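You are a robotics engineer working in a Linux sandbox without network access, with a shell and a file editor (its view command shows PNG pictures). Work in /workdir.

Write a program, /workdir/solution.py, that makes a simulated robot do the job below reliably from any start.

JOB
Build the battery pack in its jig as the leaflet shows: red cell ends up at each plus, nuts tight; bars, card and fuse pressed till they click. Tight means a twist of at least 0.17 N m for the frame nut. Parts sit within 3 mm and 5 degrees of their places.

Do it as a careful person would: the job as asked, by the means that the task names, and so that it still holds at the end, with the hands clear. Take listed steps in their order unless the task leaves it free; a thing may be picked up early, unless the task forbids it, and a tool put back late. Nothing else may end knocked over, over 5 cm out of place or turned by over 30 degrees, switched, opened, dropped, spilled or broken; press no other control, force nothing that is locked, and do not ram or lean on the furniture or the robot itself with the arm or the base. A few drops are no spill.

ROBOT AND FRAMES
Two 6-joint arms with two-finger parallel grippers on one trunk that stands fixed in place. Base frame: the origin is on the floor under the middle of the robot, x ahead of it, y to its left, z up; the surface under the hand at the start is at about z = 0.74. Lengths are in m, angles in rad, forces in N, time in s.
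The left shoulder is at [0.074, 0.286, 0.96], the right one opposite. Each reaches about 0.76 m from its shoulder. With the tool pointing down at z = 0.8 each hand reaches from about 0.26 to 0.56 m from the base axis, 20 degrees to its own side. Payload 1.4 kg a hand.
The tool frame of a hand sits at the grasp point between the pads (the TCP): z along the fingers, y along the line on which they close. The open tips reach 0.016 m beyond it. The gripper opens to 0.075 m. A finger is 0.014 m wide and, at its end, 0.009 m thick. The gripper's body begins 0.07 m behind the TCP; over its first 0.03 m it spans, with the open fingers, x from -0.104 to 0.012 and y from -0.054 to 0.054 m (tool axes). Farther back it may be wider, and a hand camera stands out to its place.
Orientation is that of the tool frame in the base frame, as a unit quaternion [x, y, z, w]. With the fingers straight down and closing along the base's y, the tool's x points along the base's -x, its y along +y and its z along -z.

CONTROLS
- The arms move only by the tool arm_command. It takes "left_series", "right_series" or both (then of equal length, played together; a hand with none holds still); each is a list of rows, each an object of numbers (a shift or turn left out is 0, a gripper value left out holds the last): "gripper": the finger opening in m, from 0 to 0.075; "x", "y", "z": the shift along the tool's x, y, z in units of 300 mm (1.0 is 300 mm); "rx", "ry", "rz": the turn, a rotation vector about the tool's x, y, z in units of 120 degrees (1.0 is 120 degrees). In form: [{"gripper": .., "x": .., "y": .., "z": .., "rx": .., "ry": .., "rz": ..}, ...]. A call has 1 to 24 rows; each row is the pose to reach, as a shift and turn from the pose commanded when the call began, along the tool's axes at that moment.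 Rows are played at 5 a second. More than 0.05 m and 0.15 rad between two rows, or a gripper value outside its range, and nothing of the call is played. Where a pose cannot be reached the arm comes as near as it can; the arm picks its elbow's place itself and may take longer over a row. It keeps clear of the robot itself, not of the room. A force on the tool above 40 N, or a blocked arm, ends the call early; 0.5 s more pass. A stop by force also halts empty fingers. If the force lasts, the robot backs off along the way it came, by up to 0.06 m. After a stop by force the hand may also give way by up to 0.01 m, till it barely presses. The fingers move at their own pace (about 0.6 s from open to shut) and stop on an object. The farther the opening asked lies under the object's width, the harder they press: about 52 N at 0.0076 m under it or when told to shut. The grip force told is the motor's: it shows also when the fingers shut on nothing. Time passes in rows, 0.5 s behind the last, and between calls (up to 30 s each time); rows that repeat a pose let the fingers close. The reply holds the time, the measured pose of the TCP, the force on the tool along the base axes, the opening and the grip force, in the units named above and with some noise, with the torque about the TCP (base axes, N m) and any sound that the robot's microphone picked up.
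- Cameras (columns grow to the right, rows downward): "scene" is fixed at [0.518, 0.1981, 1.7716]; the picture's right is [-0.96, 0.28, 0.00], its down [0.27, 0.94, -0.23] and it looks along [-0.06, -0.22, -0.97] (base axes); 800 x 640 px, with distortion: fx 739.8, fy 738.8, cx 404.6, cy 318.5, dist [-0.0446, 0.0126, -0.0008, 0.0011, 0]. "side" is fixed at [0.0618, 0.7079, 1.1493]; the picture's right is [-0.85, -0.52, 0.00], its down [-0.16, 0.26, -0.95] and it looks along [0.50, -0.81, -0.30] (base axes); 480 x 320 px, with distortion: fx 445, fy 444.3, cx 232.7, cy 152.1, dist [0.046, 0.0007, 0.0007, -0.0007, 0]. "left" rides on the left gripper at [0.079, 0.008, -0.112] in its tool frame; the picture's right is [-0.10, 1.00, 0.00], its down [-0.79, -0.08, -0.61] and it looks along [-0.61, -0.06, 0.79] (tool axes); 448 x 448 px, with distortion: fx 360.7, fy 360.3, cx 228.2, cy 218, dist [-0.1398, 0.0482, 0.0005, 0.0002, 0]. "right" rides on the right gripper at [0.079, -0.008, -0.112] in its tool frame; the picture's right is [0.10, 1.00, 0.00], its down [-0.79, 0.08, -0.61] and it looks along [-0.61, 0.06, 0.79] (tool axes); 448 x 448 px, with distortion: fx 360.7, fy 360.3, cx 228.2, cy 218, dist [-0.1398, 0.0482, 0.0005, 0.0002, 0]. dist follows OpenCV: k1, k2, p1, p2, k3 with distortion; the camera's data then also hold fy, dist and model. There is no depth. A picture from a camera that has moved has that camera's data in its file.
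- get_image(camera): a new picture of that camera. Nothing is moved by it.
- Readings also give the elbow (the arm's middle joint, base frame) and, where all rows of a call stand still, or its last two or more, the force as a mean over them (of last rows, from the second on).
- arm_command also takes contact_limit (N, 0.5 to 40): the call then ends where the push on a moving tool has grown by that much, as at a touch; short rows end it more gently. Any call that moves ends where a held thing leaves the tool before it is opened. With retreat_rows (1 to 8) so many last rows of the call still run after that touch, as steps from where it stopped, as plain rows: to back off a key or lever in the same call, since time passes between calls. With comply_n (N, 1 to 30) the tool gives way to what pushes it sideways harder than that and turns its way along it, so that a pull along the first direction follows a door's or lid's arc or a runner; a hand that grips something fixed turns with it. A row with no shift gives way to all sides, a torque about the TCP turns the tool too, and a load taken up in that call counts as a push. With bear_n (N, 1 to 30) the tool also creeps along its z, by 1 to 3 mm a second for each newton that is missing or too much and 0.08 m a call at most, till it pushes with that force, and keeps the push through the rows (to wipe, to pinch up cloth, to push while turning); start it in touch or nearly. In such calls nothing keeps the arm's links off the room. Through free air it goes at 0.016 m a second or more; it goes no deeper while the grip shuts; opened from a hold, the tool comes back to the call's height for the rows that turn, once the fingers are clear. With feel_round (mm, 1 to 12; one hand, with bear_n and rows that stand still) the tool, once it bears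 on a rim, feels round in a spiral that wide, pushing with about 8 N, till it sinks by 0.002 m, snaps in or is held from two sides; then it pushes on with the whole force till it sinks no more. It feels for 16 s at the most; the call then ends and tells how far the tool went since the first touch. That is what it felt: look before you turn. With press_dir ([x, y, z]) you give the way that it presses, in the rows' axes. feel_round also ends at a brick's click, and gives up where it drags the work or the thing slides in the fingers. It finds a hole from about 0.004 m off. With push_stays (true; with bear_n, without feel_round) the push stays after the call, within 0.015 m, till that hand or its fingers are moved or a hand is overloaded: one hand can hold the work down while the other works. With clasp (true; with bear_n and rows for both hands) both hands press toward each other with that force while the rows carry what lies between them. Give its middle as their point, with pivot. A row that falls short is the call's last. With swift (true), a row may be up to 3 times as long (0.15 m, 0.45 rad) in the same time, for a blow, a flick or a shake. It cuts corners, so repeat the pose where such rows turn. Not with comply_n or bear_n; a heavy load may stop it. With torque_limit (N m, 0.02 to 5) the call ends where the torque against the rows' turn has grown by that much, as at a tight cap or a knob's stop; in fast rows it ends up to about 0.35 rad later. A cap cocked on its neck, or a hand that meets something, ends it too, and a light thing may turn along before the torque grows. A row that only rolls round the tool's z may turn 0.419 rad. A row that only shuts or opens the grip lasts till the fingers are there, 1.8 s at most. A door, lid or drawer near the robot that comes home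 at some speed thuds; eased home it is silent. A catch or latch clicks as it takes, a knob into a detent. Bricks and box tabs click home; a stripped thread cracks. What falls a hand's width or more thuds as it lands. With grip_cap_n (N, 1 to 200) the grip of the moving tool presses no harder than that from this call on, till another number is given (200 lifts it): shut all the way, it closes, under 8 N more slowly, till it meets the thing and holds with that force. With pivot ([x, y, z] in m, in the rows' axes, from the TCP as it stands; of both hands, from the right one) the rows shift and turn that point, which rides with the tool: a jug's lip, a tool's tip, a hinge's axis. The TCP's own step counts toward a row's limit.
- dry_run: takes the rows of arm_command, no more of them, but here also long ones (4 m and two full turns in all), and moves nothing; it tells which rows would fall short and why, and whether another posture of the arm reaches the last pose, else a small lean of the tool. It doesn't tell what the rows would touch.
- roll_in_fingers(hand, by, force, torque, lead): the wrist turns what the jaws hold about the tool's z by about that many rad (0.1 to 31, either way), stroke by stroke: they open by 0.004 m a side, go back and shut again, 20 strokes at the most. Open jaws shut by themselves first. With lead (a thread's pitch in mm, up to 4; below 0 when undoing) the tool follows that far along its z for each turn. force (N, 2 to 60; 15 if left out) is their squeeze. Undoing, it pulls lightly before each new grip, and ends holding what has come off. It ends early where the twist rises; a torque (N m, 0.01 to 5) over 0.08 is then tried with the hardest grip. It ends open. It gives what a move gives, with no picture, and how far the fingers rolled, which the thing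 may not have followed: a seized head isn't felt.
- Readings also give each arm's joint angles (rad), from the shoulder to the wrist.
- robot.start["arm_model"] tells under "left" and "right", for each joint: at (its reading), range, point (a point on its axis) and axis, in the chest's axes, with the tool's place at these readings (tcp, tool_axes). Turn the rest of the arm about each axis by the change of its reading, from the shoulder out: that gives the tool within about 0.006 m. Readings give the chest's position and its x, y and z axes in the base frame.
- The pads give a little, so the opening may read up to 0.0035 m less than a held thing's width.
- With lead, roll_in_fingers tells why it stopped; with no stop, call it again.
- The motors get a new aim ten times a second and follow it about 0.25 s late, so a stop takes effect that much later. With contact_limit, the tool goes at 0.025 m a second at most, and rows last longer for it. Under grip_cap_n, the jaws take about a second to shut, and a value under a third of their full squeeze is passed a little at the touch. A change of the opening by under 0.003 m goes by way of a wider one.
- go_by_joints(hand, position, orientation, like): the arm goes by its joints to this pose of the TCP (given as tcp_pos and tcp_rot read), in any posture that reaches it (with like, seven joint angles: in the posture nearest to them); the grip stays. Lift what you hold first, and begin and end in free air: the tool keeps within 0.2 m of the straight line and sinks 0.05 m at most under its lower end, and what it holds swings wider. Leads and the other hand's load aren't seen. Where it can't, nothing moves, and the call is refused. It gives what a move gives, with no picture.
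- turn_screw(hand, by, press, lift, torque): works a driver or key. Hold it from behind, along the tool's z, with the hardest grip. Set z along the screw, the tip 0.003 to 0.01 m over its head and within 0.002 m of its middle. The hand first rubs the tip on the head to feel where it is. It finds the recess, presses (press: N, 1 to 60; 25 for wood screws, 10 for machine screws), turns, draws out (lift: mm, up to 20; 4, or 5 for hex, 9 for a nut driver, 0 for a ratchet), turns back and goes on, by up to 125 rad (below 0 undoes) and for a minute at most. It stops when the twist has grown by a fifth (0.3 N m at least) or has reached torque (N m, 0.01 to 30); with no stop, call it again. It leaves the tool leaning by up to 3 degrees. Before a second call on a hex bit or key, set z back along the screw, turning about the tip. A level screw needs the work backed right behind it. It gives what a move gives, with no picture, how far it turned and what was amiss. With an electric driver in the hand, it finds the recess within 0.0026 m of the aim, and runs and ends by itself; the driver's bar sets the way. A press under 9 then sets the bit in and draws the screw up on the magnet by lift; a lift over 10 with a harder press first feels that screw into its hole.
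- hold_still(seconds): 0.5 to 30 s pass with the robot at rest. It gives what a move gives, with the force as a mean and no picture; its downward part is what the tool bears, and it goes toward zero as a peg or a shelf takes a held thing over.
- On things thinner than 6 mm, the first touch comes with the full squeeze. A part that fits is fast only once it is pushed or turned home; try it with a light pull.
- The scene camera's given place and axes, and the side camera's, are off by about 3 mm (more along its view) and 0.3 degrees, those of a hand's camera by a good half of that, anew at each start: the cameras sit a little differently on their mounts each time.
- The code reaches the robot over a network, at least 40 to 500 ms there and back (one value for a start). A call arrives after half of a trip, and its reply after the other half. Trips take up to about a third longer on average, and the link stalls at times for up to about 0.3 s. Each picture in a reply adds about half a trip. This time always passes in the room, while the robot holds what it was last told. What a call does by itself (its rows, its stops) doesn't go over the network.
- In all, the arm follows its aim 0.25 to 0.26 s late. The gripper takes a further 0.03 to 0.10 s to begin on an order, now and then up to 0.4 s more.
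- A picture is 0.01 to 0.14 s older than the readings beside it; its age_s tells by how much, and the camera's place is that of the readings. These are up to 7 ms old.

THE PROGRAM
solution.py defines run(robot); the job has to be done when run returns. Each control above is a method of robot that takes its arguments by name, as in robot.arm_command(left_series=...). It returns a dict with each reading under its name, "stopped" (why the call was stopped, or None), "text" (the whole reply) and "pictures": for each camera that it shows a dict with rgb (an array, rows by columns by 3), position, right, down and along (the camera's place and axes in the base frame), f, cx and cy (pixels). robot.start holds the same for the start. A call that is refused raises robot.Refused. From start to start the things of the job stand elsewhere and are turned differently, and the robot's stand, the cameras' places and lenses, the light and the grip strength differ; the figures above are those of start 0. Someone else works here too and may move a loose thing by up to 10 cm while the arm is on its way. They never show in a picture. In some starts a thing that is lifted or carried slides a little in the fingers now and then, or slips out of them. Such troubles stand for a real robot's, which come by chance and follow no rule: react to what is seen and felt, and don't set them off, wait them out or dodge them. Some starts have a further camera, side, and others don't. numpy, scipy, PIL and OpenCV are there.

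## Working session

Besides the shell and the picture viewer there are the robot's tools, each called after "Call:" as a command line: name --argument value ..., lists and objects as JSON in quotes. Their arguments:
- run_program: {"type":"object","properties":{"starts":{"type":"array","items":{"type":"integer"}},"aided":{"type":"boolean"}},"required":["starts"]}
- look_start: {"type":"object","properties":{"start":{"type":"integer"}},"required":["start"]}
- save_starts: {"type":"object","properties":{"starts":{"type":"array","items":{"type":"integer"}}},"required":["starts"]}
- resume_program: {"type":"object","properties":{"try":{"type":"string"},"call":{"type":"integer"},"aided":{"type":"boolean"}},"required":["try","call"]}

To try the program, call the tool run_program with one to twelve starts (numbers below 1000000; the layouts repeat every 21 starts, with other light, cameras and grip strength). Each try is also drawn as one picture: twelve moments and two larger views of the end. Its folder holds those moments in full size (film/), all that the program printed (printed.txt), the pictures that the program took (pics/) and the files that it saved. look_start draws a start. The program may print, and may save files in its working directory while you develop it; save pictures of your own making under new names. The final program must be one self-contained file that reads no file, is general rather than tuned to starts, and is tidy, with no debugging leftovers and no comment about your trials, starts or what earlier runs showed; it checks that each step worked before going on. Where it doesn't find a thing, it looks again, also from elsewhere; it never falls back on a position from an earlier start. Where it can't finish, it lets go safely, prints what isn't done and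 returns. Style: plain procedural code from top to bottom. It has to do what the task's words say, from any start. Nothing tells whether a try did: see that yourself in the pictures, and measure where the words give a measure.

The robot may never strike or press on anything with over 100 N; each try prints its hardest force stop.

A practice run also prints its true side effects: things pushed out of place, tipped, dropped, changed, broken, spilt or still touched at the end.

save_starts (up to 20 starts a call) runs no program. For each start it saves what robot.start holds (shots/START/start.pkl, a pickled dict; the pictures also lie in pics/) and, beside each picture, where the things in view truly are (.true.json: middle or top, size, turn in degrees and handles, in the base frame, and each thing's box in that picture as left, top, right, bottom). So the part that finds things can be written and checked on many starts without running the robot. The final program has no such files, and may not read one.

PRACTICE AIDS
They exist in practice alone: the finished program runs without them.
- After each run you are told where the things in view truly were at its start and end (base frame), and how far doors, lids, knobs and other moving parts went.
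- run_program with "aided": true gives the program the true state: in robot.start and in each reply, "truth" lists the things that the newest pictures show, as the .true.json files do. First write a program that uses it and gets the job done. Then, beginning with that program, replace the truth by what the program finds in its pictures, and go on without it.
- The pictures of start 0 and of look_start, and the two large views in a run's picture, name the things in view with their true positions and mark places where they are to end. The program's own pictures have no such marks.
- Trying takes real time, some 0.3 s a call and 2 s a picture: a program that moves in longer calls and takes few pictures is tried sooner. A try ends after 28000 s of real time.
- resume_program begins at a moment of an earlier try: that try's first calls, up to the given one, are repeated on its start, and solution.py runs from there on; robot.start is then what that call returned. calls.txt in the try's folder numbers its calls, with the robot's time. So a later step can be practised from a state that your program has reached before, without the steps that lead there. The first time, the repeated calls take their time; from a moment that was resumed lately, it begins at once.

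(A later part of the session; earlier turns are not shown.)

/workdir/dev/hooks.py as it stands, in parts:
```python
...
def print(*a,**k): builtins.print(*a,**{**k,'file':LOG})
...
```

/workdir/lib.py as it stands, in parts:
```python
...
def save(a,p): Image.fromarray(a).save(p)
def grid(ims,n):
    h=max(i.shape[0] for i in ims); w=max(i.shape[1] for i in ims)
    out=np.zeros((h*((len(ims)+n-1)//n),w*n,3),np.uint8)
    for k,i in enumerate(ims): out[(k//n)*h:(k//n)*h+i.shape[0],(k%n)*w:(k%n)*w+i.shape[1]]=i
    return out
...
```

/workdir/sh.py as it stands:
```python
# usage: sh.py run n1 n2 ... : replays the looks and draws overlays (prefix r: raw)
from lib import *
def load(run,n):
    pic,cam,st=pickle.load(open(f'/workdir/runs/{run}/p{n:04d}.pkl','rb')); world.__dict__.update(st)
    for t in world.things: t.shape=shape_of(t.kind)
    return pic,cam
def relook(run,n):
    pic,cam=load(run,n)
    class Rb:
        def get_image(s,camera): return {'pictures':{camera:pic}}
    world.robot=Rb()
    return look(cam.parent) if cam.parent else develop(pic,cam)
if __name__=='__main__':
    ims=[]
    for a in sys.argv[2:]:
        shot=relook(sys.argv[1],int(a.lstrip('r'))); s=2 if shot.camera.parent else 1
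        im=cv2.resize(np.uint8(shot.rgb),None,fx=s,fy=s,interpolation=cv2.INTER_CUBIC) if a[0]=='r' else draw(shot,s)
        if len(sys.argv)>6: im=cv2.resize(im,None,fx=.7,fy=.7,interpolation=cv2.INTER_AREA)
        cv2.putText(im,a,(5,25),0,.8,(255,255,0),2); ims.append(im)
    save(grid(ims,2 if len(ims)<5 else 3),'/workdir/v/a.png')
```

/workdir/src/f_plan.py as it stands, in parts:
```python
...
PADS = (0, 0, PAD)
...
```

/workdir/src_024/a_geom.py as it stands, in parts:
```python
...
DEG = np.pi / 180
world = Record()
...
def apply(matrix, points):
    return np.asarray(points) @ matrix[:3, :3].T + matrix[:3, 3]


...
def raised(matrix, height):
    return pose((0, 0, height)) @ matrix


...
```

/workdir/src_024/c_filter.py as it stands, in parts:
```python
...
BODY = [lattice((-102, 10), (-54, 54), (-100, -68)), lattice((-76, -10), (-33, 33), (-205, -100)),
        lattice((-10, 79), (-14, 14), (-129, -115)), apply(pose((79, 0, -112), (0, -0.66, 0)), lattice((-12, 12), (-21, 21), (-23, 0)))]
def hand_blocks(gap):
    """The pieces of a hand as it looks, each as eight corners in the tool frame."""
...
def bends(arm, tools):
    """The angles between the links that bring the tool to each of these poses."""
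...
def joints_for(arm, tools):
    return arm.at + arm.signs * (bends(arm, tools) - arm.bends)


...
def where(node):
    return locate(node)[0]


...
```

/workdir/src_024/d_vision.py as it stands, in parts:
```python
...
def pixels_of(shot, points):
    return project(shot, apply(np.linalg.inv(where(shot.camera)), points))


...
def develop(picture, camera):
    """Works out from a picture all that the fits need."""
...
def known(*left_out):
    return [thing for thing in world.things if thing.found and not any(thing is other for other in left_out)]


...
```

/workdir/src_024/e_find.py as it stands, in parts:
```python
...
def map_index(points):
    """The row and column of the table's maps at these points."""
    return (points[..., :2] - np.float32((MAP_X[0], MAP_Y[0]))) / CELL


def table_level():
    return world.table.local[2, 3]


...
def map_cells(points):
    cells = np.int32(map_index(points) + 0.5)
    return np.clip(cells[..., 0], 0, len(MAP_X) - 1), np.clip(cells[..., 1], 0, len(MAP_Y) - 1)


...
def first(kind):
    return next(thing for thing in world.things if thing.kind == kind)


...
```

```bash
cd /workdir; cat > q3.py <<'E'
from sh import *
for n in (762,767,771,773):
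    pic,cam=load('024_start112',n); a=cam.parent; relook('024_start112',n)
    R=where(first('cell rack')); H=where(a)
    print(n,'hand in rack frame',(np.linalg.inv(R)@H)[:3,3],'x',(np.linalg.inv(R)@H)[:3,0],'z',(np.linalg.inv(R)@H)[:3,2],'fuse',(np.linalg.inv(R)@where(first('fuse')))[:3,3],(np.linalg.inv(R)@where(first('fuse')))[:3,2], 'jig',(np.linalg.inv(R)@where(first('jig')))[:3,3])
    J=where(first('jig')); print('   hand in jig frame',(np.linalg.inv(J)@H)[:3,3])
pic,cam=load('024_start109',232); a=cam.parent
H=where(a); print(H[:3,3],H[:3,0],H[:3,2],'wrist',apply(H,a.wrist),bends(a,H))
w=apply(H,a.wrist)
for dx in range(0,160,20): print(dx, world.strangers[map_cells(w+(dx,0,0))]+table_level(), world.strangers[map_cells(w+(dx*.75,dx*.66,0))]+table_level())
E
OMP_NUM_THREADS=1 python q3.py; python sh.py 024_start112 762 767 773 789
```

```text
762 hand in rack frame [-85.04  37.15  44.17] x [-1.   -0.01 -0.  ] z [ 0. -0. -1.] fuse [-105.48   31.99    4.31] [ 0.96  0.27 -0.  ] jig [-155.28  129.96    0.37]
   hand in jig frame [ 69.99 -93.04  43.71]
767 hand in rack frame [-87.27 -26.35  47.25] x [-1.    0.01  0.01] z [-0.01  0.04 -1.  ] fuse [-107.59  -29.03    4.35] [ 0.98  0.21 -0.  ] jig [-155.28  129.96    0.36]
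   hand in jig frame [  67.61 -156.55   46.69]
771 hand in rack frame [-85.65 -26.3   58.08] x [-0.98 -0.2   0.01] z [-0. -0. -1.] fuse [-107.61  -29.02    4.19] [ 0.98  0.22 -0.  ] jig [-155.28  129.97    0.35]
   hand in jig frame [  69.23 -156.51   57.51]
773 hand in rack frame [-86.07 -24.76  42.44] x [-0.98 -0.22  0.  ] z [-0. -0. -1.] fuse [-107.59  -29.01    4.19] [ 0.98  0.21 -0.  ] jig [-155.28  129.97    0.35]
   hand in jig frame [  68.83 -154.95   41.88]
[590.89  70.4  810.43] [-0.01 -0.68 -0.74] [ 0.06  0.73 -0.68] wrist [581.56 -21.93 955.23] [ 0.49  1.46  0.    1.15  0.67 -0.86]
0 741.18854893269 741.18854893269
20 741.18854893269 741.18854893269
40 741.18854893269 741.18854893269
60 741.18854893269 741.18854893269
80 779.18854893269 741.18854893269
100 817.18854893269 767.7885493141597
120 855.18854893269 798.18854893269
140 893.18854893269 824.7885474068111
```

View /workdir/v/a.png

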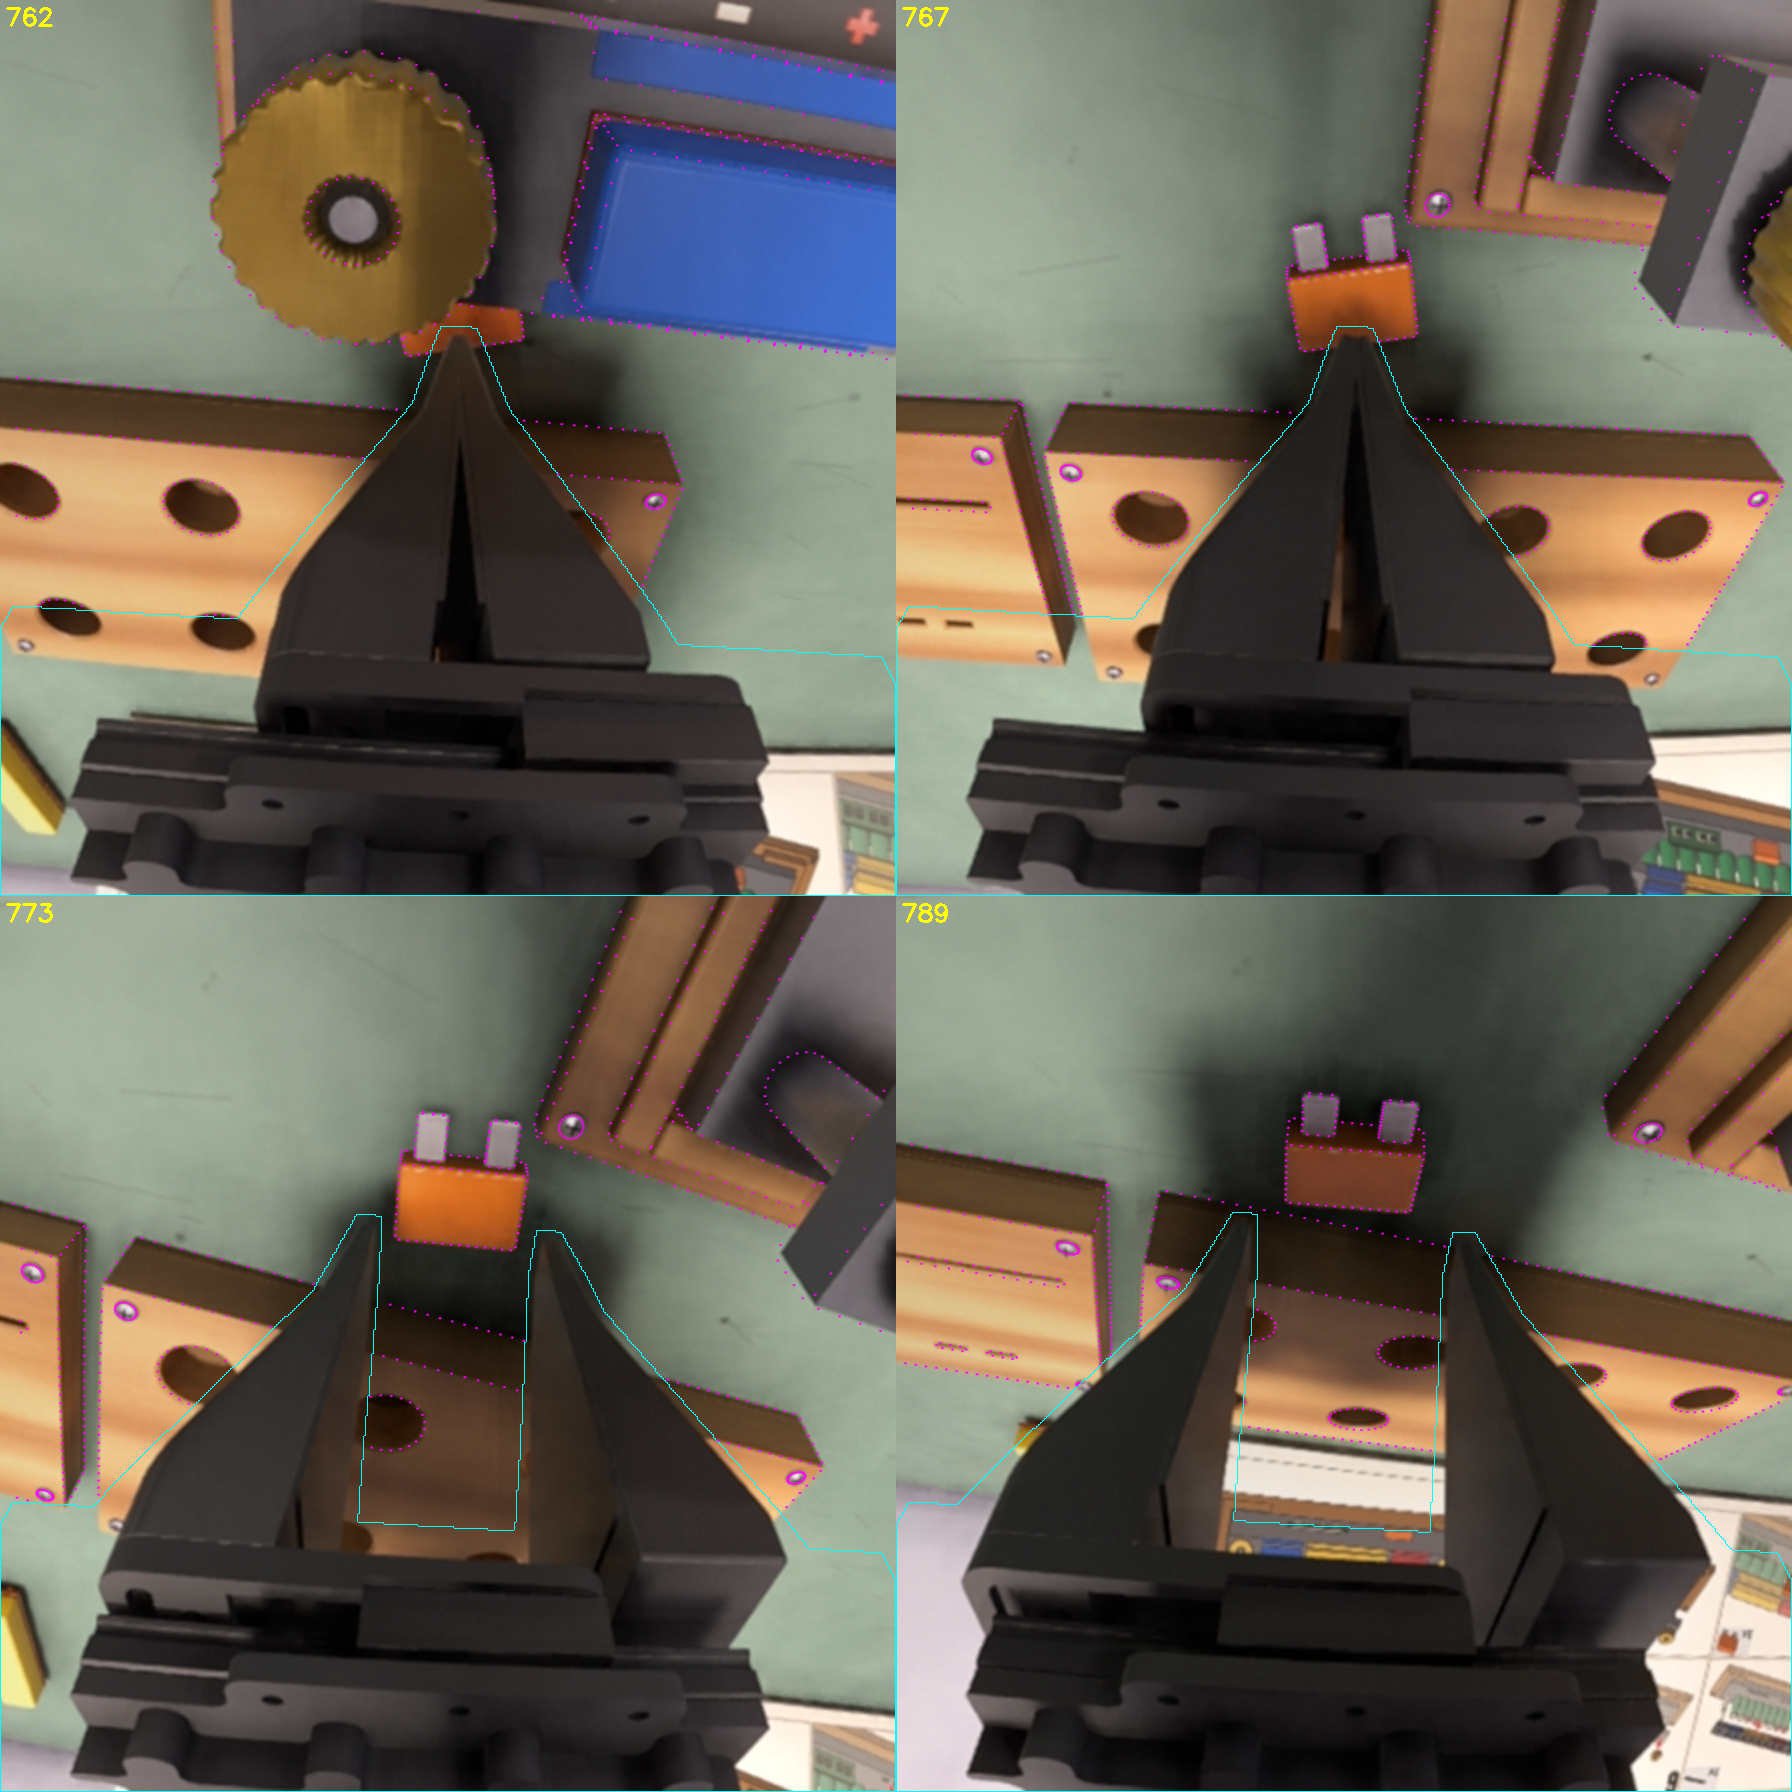

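```bash
cd /workdir; cat > q3.py <<'E'
from sh import *
ims=[]
pic,cam=load('024_start109',232); a=cam.parent; H=where(a); print(joints_for(a,a.read),a.read[:3,3]); ims.append(np.uint8(pic['rgb']))
S=world.strangers.copy()
pic,cam=load('024_start109',234); shot=develop(pic,cam); im=np.uint8(pic['rgb']).copy()
for b in hand_blocks(45):
    for p in pixels_of(shot,apply(H,b)): cv2.circle(im,tuple(np.int32(p)),1,(255,0,255),-1)
ims.append(im)
h=cv2.applyColorMap(np.uint8(np.clip(S,0,255)),cv2.COLORMAP_JET)
for b in hand_blocks(45):
    for p in map_index(apply(H,b)): cv2.circle(h,tuple(np.int32(p[::-1])),1,(255,255,255),-1)
ims.append(h)
save(grid(ims,2),'v/a.png')
print([ (t.kind,where(t)[:3,3].round()) for t in known() if 'cell' in t.kind])
E
OMP_NUM_THREADS=1 python q3.py; ls runs/024_start109/film; sed -n 228,236p runs/024_start109/calls.txt
```

```text
[ 0.47  1.25  0.64  0.62  0.86 -0.87] [585.99  58.05 828.6 ]
[('cell rack', array([ 526., -138.,  741.])), ('plus cell', array([382., -20., 757.])), ('plus cell', array([383., -43., 757.])), ('plus cell', array([381.,  48., 757.])), ('plus cell', array([381.,  70., 757.])), ('minus cell', array([382., -87., 757.])), ('minus cell', array([382.,  25., 757.])), ('minus cell', array([383., -65., 757.])), ('minus cell', array([382.,   3., 757.]))]
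00_0s.png
01_98s.png
02_210s.png
03_364s.png
04_564s.png
05_759s.png
06_1080s.png
07_1420s.png
08_1657s.png
09_1847s.png
10_1941s.png
11_2029s.png
228 374.1 s arm_command
229 374.2 s get_image
230 375.1 s get_image
231 379.5 s arm_command
232 379.6 s get_image
233 383.1 s arm_command
234 383.2 s get_image
235 389.3 s arm_command
236 389.4 s get_image
```

View /workdir/v/a.png

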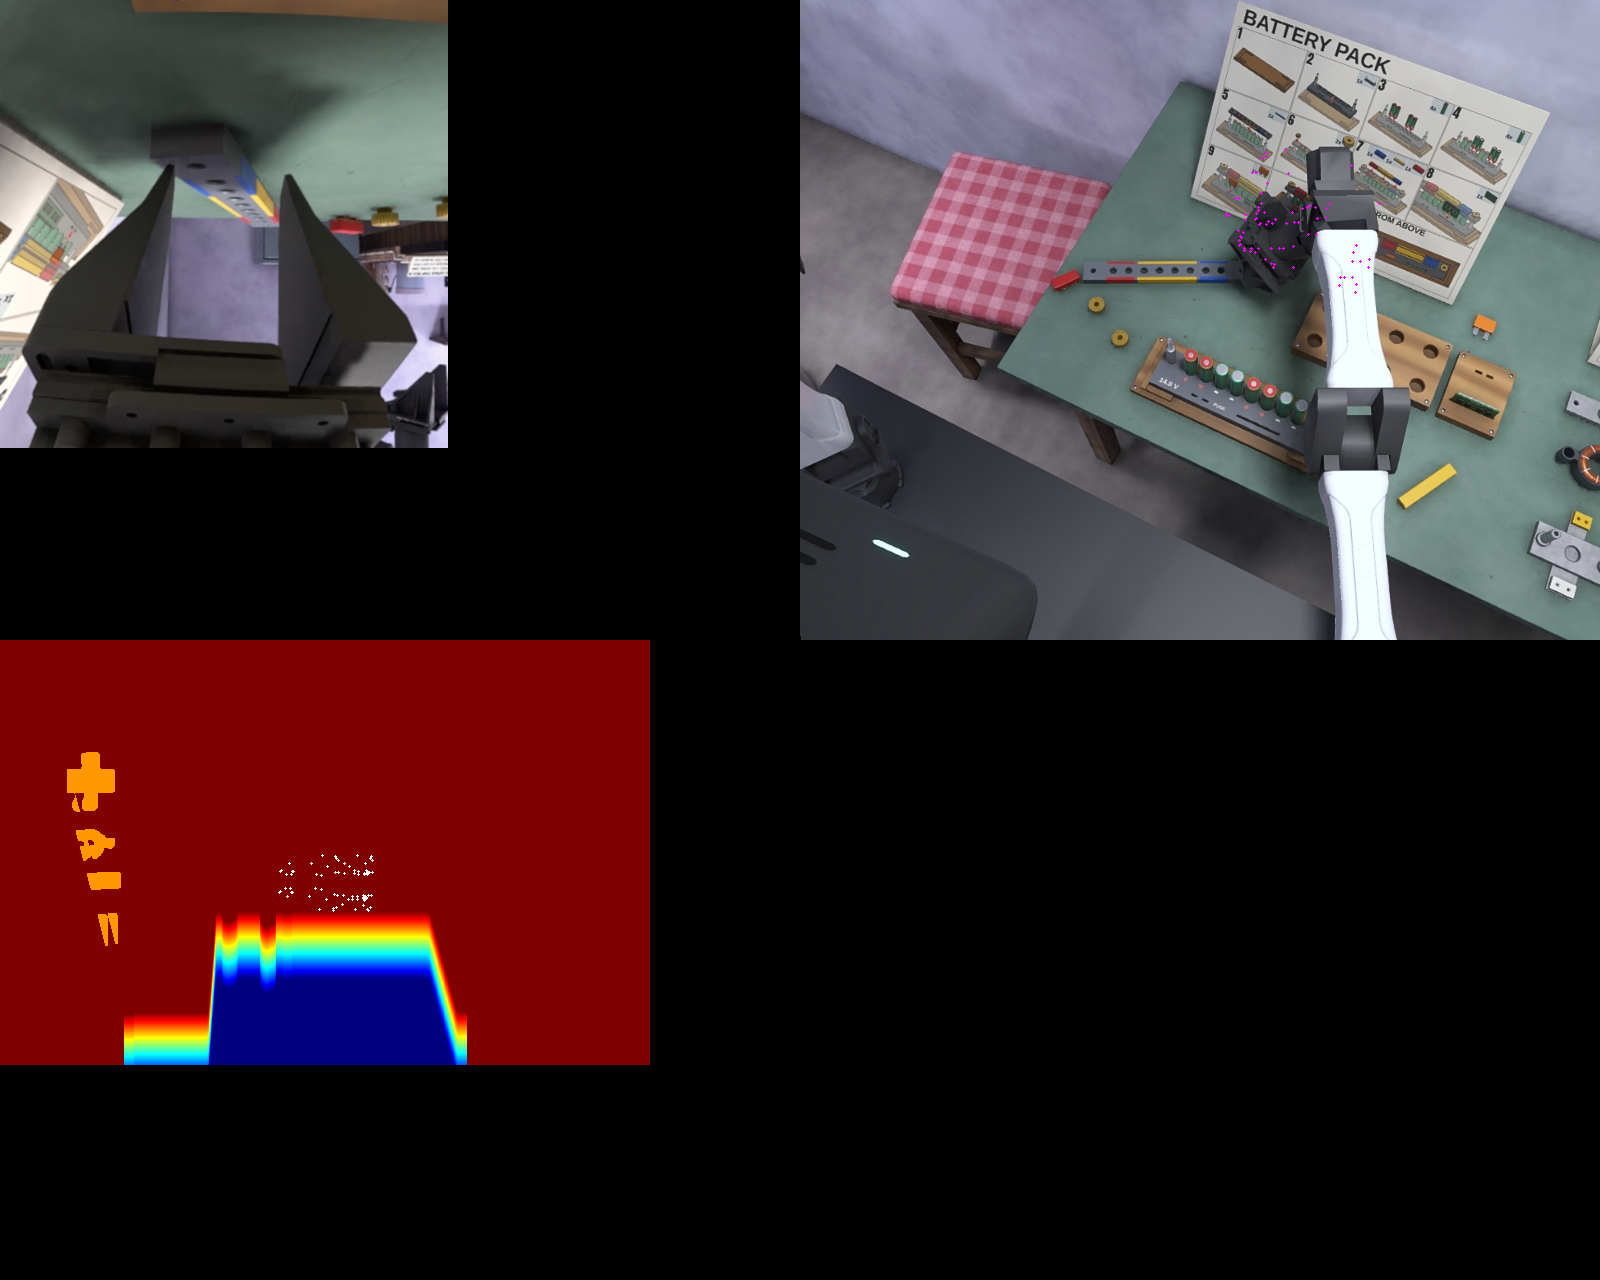

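```bash
cd /workdir; cat > q5.py <<'E'
from lib import *
import re
def br(T,top=872,k=3):
    P=apply(T,np.vstack(BODY)); return (P[:,0]+k*np.maximum(0,P[:,2]-top)).min()
for run in ('025','026','027'):
    f=f'runs/{run}_start8/guard.pkl'
    if not os.path.exists(f): continue
    for name,tool,t in pickle.load(open(f,'rb')):
        p=apply(tool,PADS); pit=round(np.arctan2(-tool[2,0],-tool[2,2])/DEG); yaw=round(np.arctan2(tool[0,1],tool[1,1])/-DEG)
        ok='every row' in t; b=min(br(raised(tool,h)) for h in (0,30,60))
        if (not ok and b>158 and 'body' in t) or (ok and b<166): print(run,name,yaw,pit,p.round(),ok,round(b),round(br(tool)),'' if ok else t[20:120])
E
OMP_NUM_THREADS=1 python q5.py | head -80; cat runs/024_*/log.txt | grep " dry " | cut -d' ' -f4- | sed 's/[0-9.]*//g' | sort | uniq -c | sort -rn | head
```

```text
025 right 0 20 [ 280. -163.  783.] True 139 139 
025 right 0 30 [ 320. -163.  783.] True 165 165 
025 right 0 35 [ 320. -163.  783.] False 160 160 l short: row 5 (row 5: the arm would meet the robot's body; short by 0.006 m and 0.0 rad; no clear p
025 right 0 65 [ 320. -163.  783.] True 152 152 
025 right 0 20 [280. -78. 783.] True 139 139 
025 right 0 30 [320. -78. 783.] True 165 165 
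025 right 0 35 [320. -78. 783.] False 160 160 l short: row 5 (row 5: the arm would meet the robot's body; short by 0.006 m and 0.0 rad; no clear p
025 right 0 65 [320. -78. 783.] True 152 152 
025 right 0 20 [280.   0. 783.] True 139 139 
025 right 0 30 [320.   0. 783.] True 165 165 
025 right 0 35 [320.   0. 783.] False 160 160 l short: row 5 (row 5: the arm would meet the robot's body; short by 0.006 m and 0.0 rad; no clear p
025 right 0 65 [320.   0. 783.] True 152 152 
025 left 0 35 [ 320. -163.  783.] False 160 160  short: row 5 (row 5: the arm would meet the robot's body; short by 0.007 m and 0.0 rad; no clear po
025 left 0 35 [320. -78. 783.] False 160 160  short: row 5 (row 5: the arm would meet the robot's body; short by 0.007 m and 0.0 rad; no clear po
025 left 0 35 [320.   0. 783.] False 160 160  short: row 5 (row 5: the arm would meet the robot's body; short by 0.006 m and 0.0 rad; no clear po
026 right 0 22 [ 295. -163.  783.] True 151 151 
026 right 0 24 [ 305. -163.  783.] True 158 158 
026 right 0 26 [ 310. -163.  783.] False 160 160 l short: row 5 (row 5: the arm would meet the robot's body; short by 0.006 m and 0.0 rad; no clear p
026 right 0 26 [ 315. -163.  783.] True 165 165 
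026 right 0 28 [ 315. -163.  783.] False 163 163 l short: row 5 (row 5: the arm would meet the robot's body; short by 0.01 m and 0.0 rad; no clear po
026 right 0 68 [ 335. -163.  783.] True 142 142 
026 right 0 22 [295. -78. 783.] True 151 151 
026 right 0 24 [305. -78. 783.] True 158 158 
026 right 0 26 [310. -78. 783.] False 160 160 l short: row 5 (row 5: the arm would meet the robot's body; short by 0.005 m and 0.0 rad; no clear p
026 right 0 26 [315. -78. 783.] True 165 165 
026 right 0 28 [315. -78. 783.] False 163 163 l short: row 5 (row 5: the arm would meet the robot's body; short by 0.009 m and 0.0 rad; no clear p
026 right 0 68 [335. -78. 783.] True 142 142 
027 left 180 -45 [ 340. -163.  783.] False 161 161  short: row 9 (row 9: the arm would meet the robot's body; short by 0.006 m and 0.0 rad; no clear po
027 left 180 -40 [ 310. -163.  783.] False 162 162  short: row 8, 9 (row 8: the arm would meet the robot's body; short by 0.005 m and 0.0 rad; no clear
027 left 180 -40 [ 315. -163.  783.] False 167 167  short: row 9 (row 9: the arm would meet the robot's body; short by 0.057 m and 0.0 rad; no clear po
027 left 180 -40 [ 320. -163.  783.] False 172 172  short: row 9 (row 9: the arm would meet the robot's body; short by 0.01 m and 0.0 rad; no clear pos
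027 left 180 -40 [ 325. -163.  783.] False 177 177  short: row 9 (row 9: the arm would meet the robot's body; short by 0.006 m and 0.0 rad; no clear po
027 left 180 -35 [ 305. -163.  783.] False 159 159  short: row 9 (row 9: the arm would meet the robot's body; short by 0.057 m and 0.0 rad; no clear po
027 left 180 -35 [ 310. -163.  783.] False 164 164  short: row 9 (row 9: the arm would meet the robot's body; short by 0.05 m and 0.0 rad; no clear pos
027 left 180 -30 [ 305. -163.  783.] False 162 162  short: row 9 (row 9: the arm would meet the robot's body; short by 0.041 m and 0.0 rad; no clear po
027 left 180 -30 [ 310. -163.  783.] False 167 167  short: row 9 (row 9: the arm would meet the robot's body; short by 0.031 m and 0.0 rad; no clear po
027 left 180 -25 [ 300. -163.  783.] False 161 161  short: row 9 (row 9: the arm would meet the robot's body; short by 0.031 m and 0.0 rad; no clear po
027 left 180 -25 [ 305. -163.  783.] False 166 166  short: row 9 (row 9: the arm would meet the robot's body; short by 0.022 m and 0.0 rad; no clear po
027 left 180 -20 [ 295. -163.  783.] False 162 162  short: row 9 (row 9: the arm would meet the robot's body; short by 0.021 m and 0.0 rad; no clear po
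027 left 180 -20 [ 300. -163.  783.] False 167 167  short: row 9 (row 9: the arm would meet the robot's body; short by 0.011 m and 0.0 rad; no clear po
027 left 180 -10 [ 280. -163.  783.] False 163 163  short: row 9 (row 9: the arm would meet the robot's body; short by 0.005 m and 0.0 rad; no clear po
027 left 180 -45 [340. -78. 783.] False 161 161  short: row 9 (row 9: the arm would meet the robot's body; short by 0.006 m and 0.0 rad; no clear po
027 left 180 -40 [310. -78. 783.] False 162 162  short: row 8, 9 (row 8: the arm would meet the robot's body; short by 0.005 m and 0.0 rad; no clear
027 left 180 -40 [315. -78. 783.] False 167 167  short: row 9 (row 9: the arm would meet the robot's body; short by 0.057 m and 0.0 rad; no clear po
027 left 180 -40 [320. -78. 783.] False 172 172  short: row 9 (row 9: the arm would meet the robot's body; short by 0.01 m and 0.0 rad; no clear pos
027 left 180 -40 [325. -78. 783.] False 177 177  short: row 9 (row 9: the arm would meet the robot's body; short by 0.006 m and 0.0 rad; no clear po
027 left 180 -35 [305. -78. 783.] False 159 159  short: row 9 (row 9: the arm would meet the robot's body; short by 0.057 m and 0.0 rad; no clear po
027 left 180 -35 [310. -78. 783.] False 164 164  short: row 9 (row 9: the arm would meet the robot's body; short by 0.05 m and 0.0 rad; no clear pos
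027 left 180 -30 [305. -78. 783.] False 162 162  short: row 9 (row 9: the arm would meet the robot's body; short by 0.041 m and 0.0 rad; no clear po
027 left 180 -30 [310. -78. 783.] False 167 167  short: row 9 (row 9: the arm would meet the robot's body; short by 0.03 m and 0.0 rad; no clear pos
027 left 180 -25 [300. -78. 783.] False 161 161  short: row 9 (row 9: the arm would meet the robot's body; short by 0.031 m and 0.0 rad; no clear po
027 left 180 -25 [305. -78. 783.] False 166 166  short: row 9 (row 9: the arm would meet the robot's body; short by 0.021 m and 0.0 rad; no clear po
027 left 180 -20 [295. -78. 783.] False 162 162  short: row 9 (row 9: the arm would meet the robot's body; short by 0.021 m and 0.0 rad; no clear po
027 left 180 -20 [300. -78. 783.] False 167 167  short: row 9 (row 9: the arm would meet the robot's body; short by 0.01 m and 0.0 rad; no clear pos
027 left 180 -10 [280. -78. 783.] False 163 163  short: row 9 (row 9: the arm would meet the robot's body; short by 0.005 m and 0.0 rad; no clear po
    109 dry right hand would fall short: row ,  (row : the arm would meet the robot's body; short by  m 
     97 dry every row is in reach
     73 dry left hand would fall short: row  (row : the arm would meet the robot's body; short by  m and 
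     56 dry left hand would fall short: row  (row : joint  at its end ( is at the shoulder); short by  
     54 dry left hand would fall short: row ,  (row : the arm would meet the other arm; short by  m and 
     38 dry right hand would fall short: row  (row : the arm would meet the robot's body; short by  m and
      6 dry right hand would fall short: row  (row : the arm would meet the other arm; short by  m and 
      6 dry left hand would fall short: row  (row : the arm would meet the other arm; short by  m and 
      4 dry right hand would fall short: row  (row : joint  at its end ( is at the shoulder); short by 
      2 dry right hand would fall short: row ,  (row : the arm would meet the other arm; short by  m and
```

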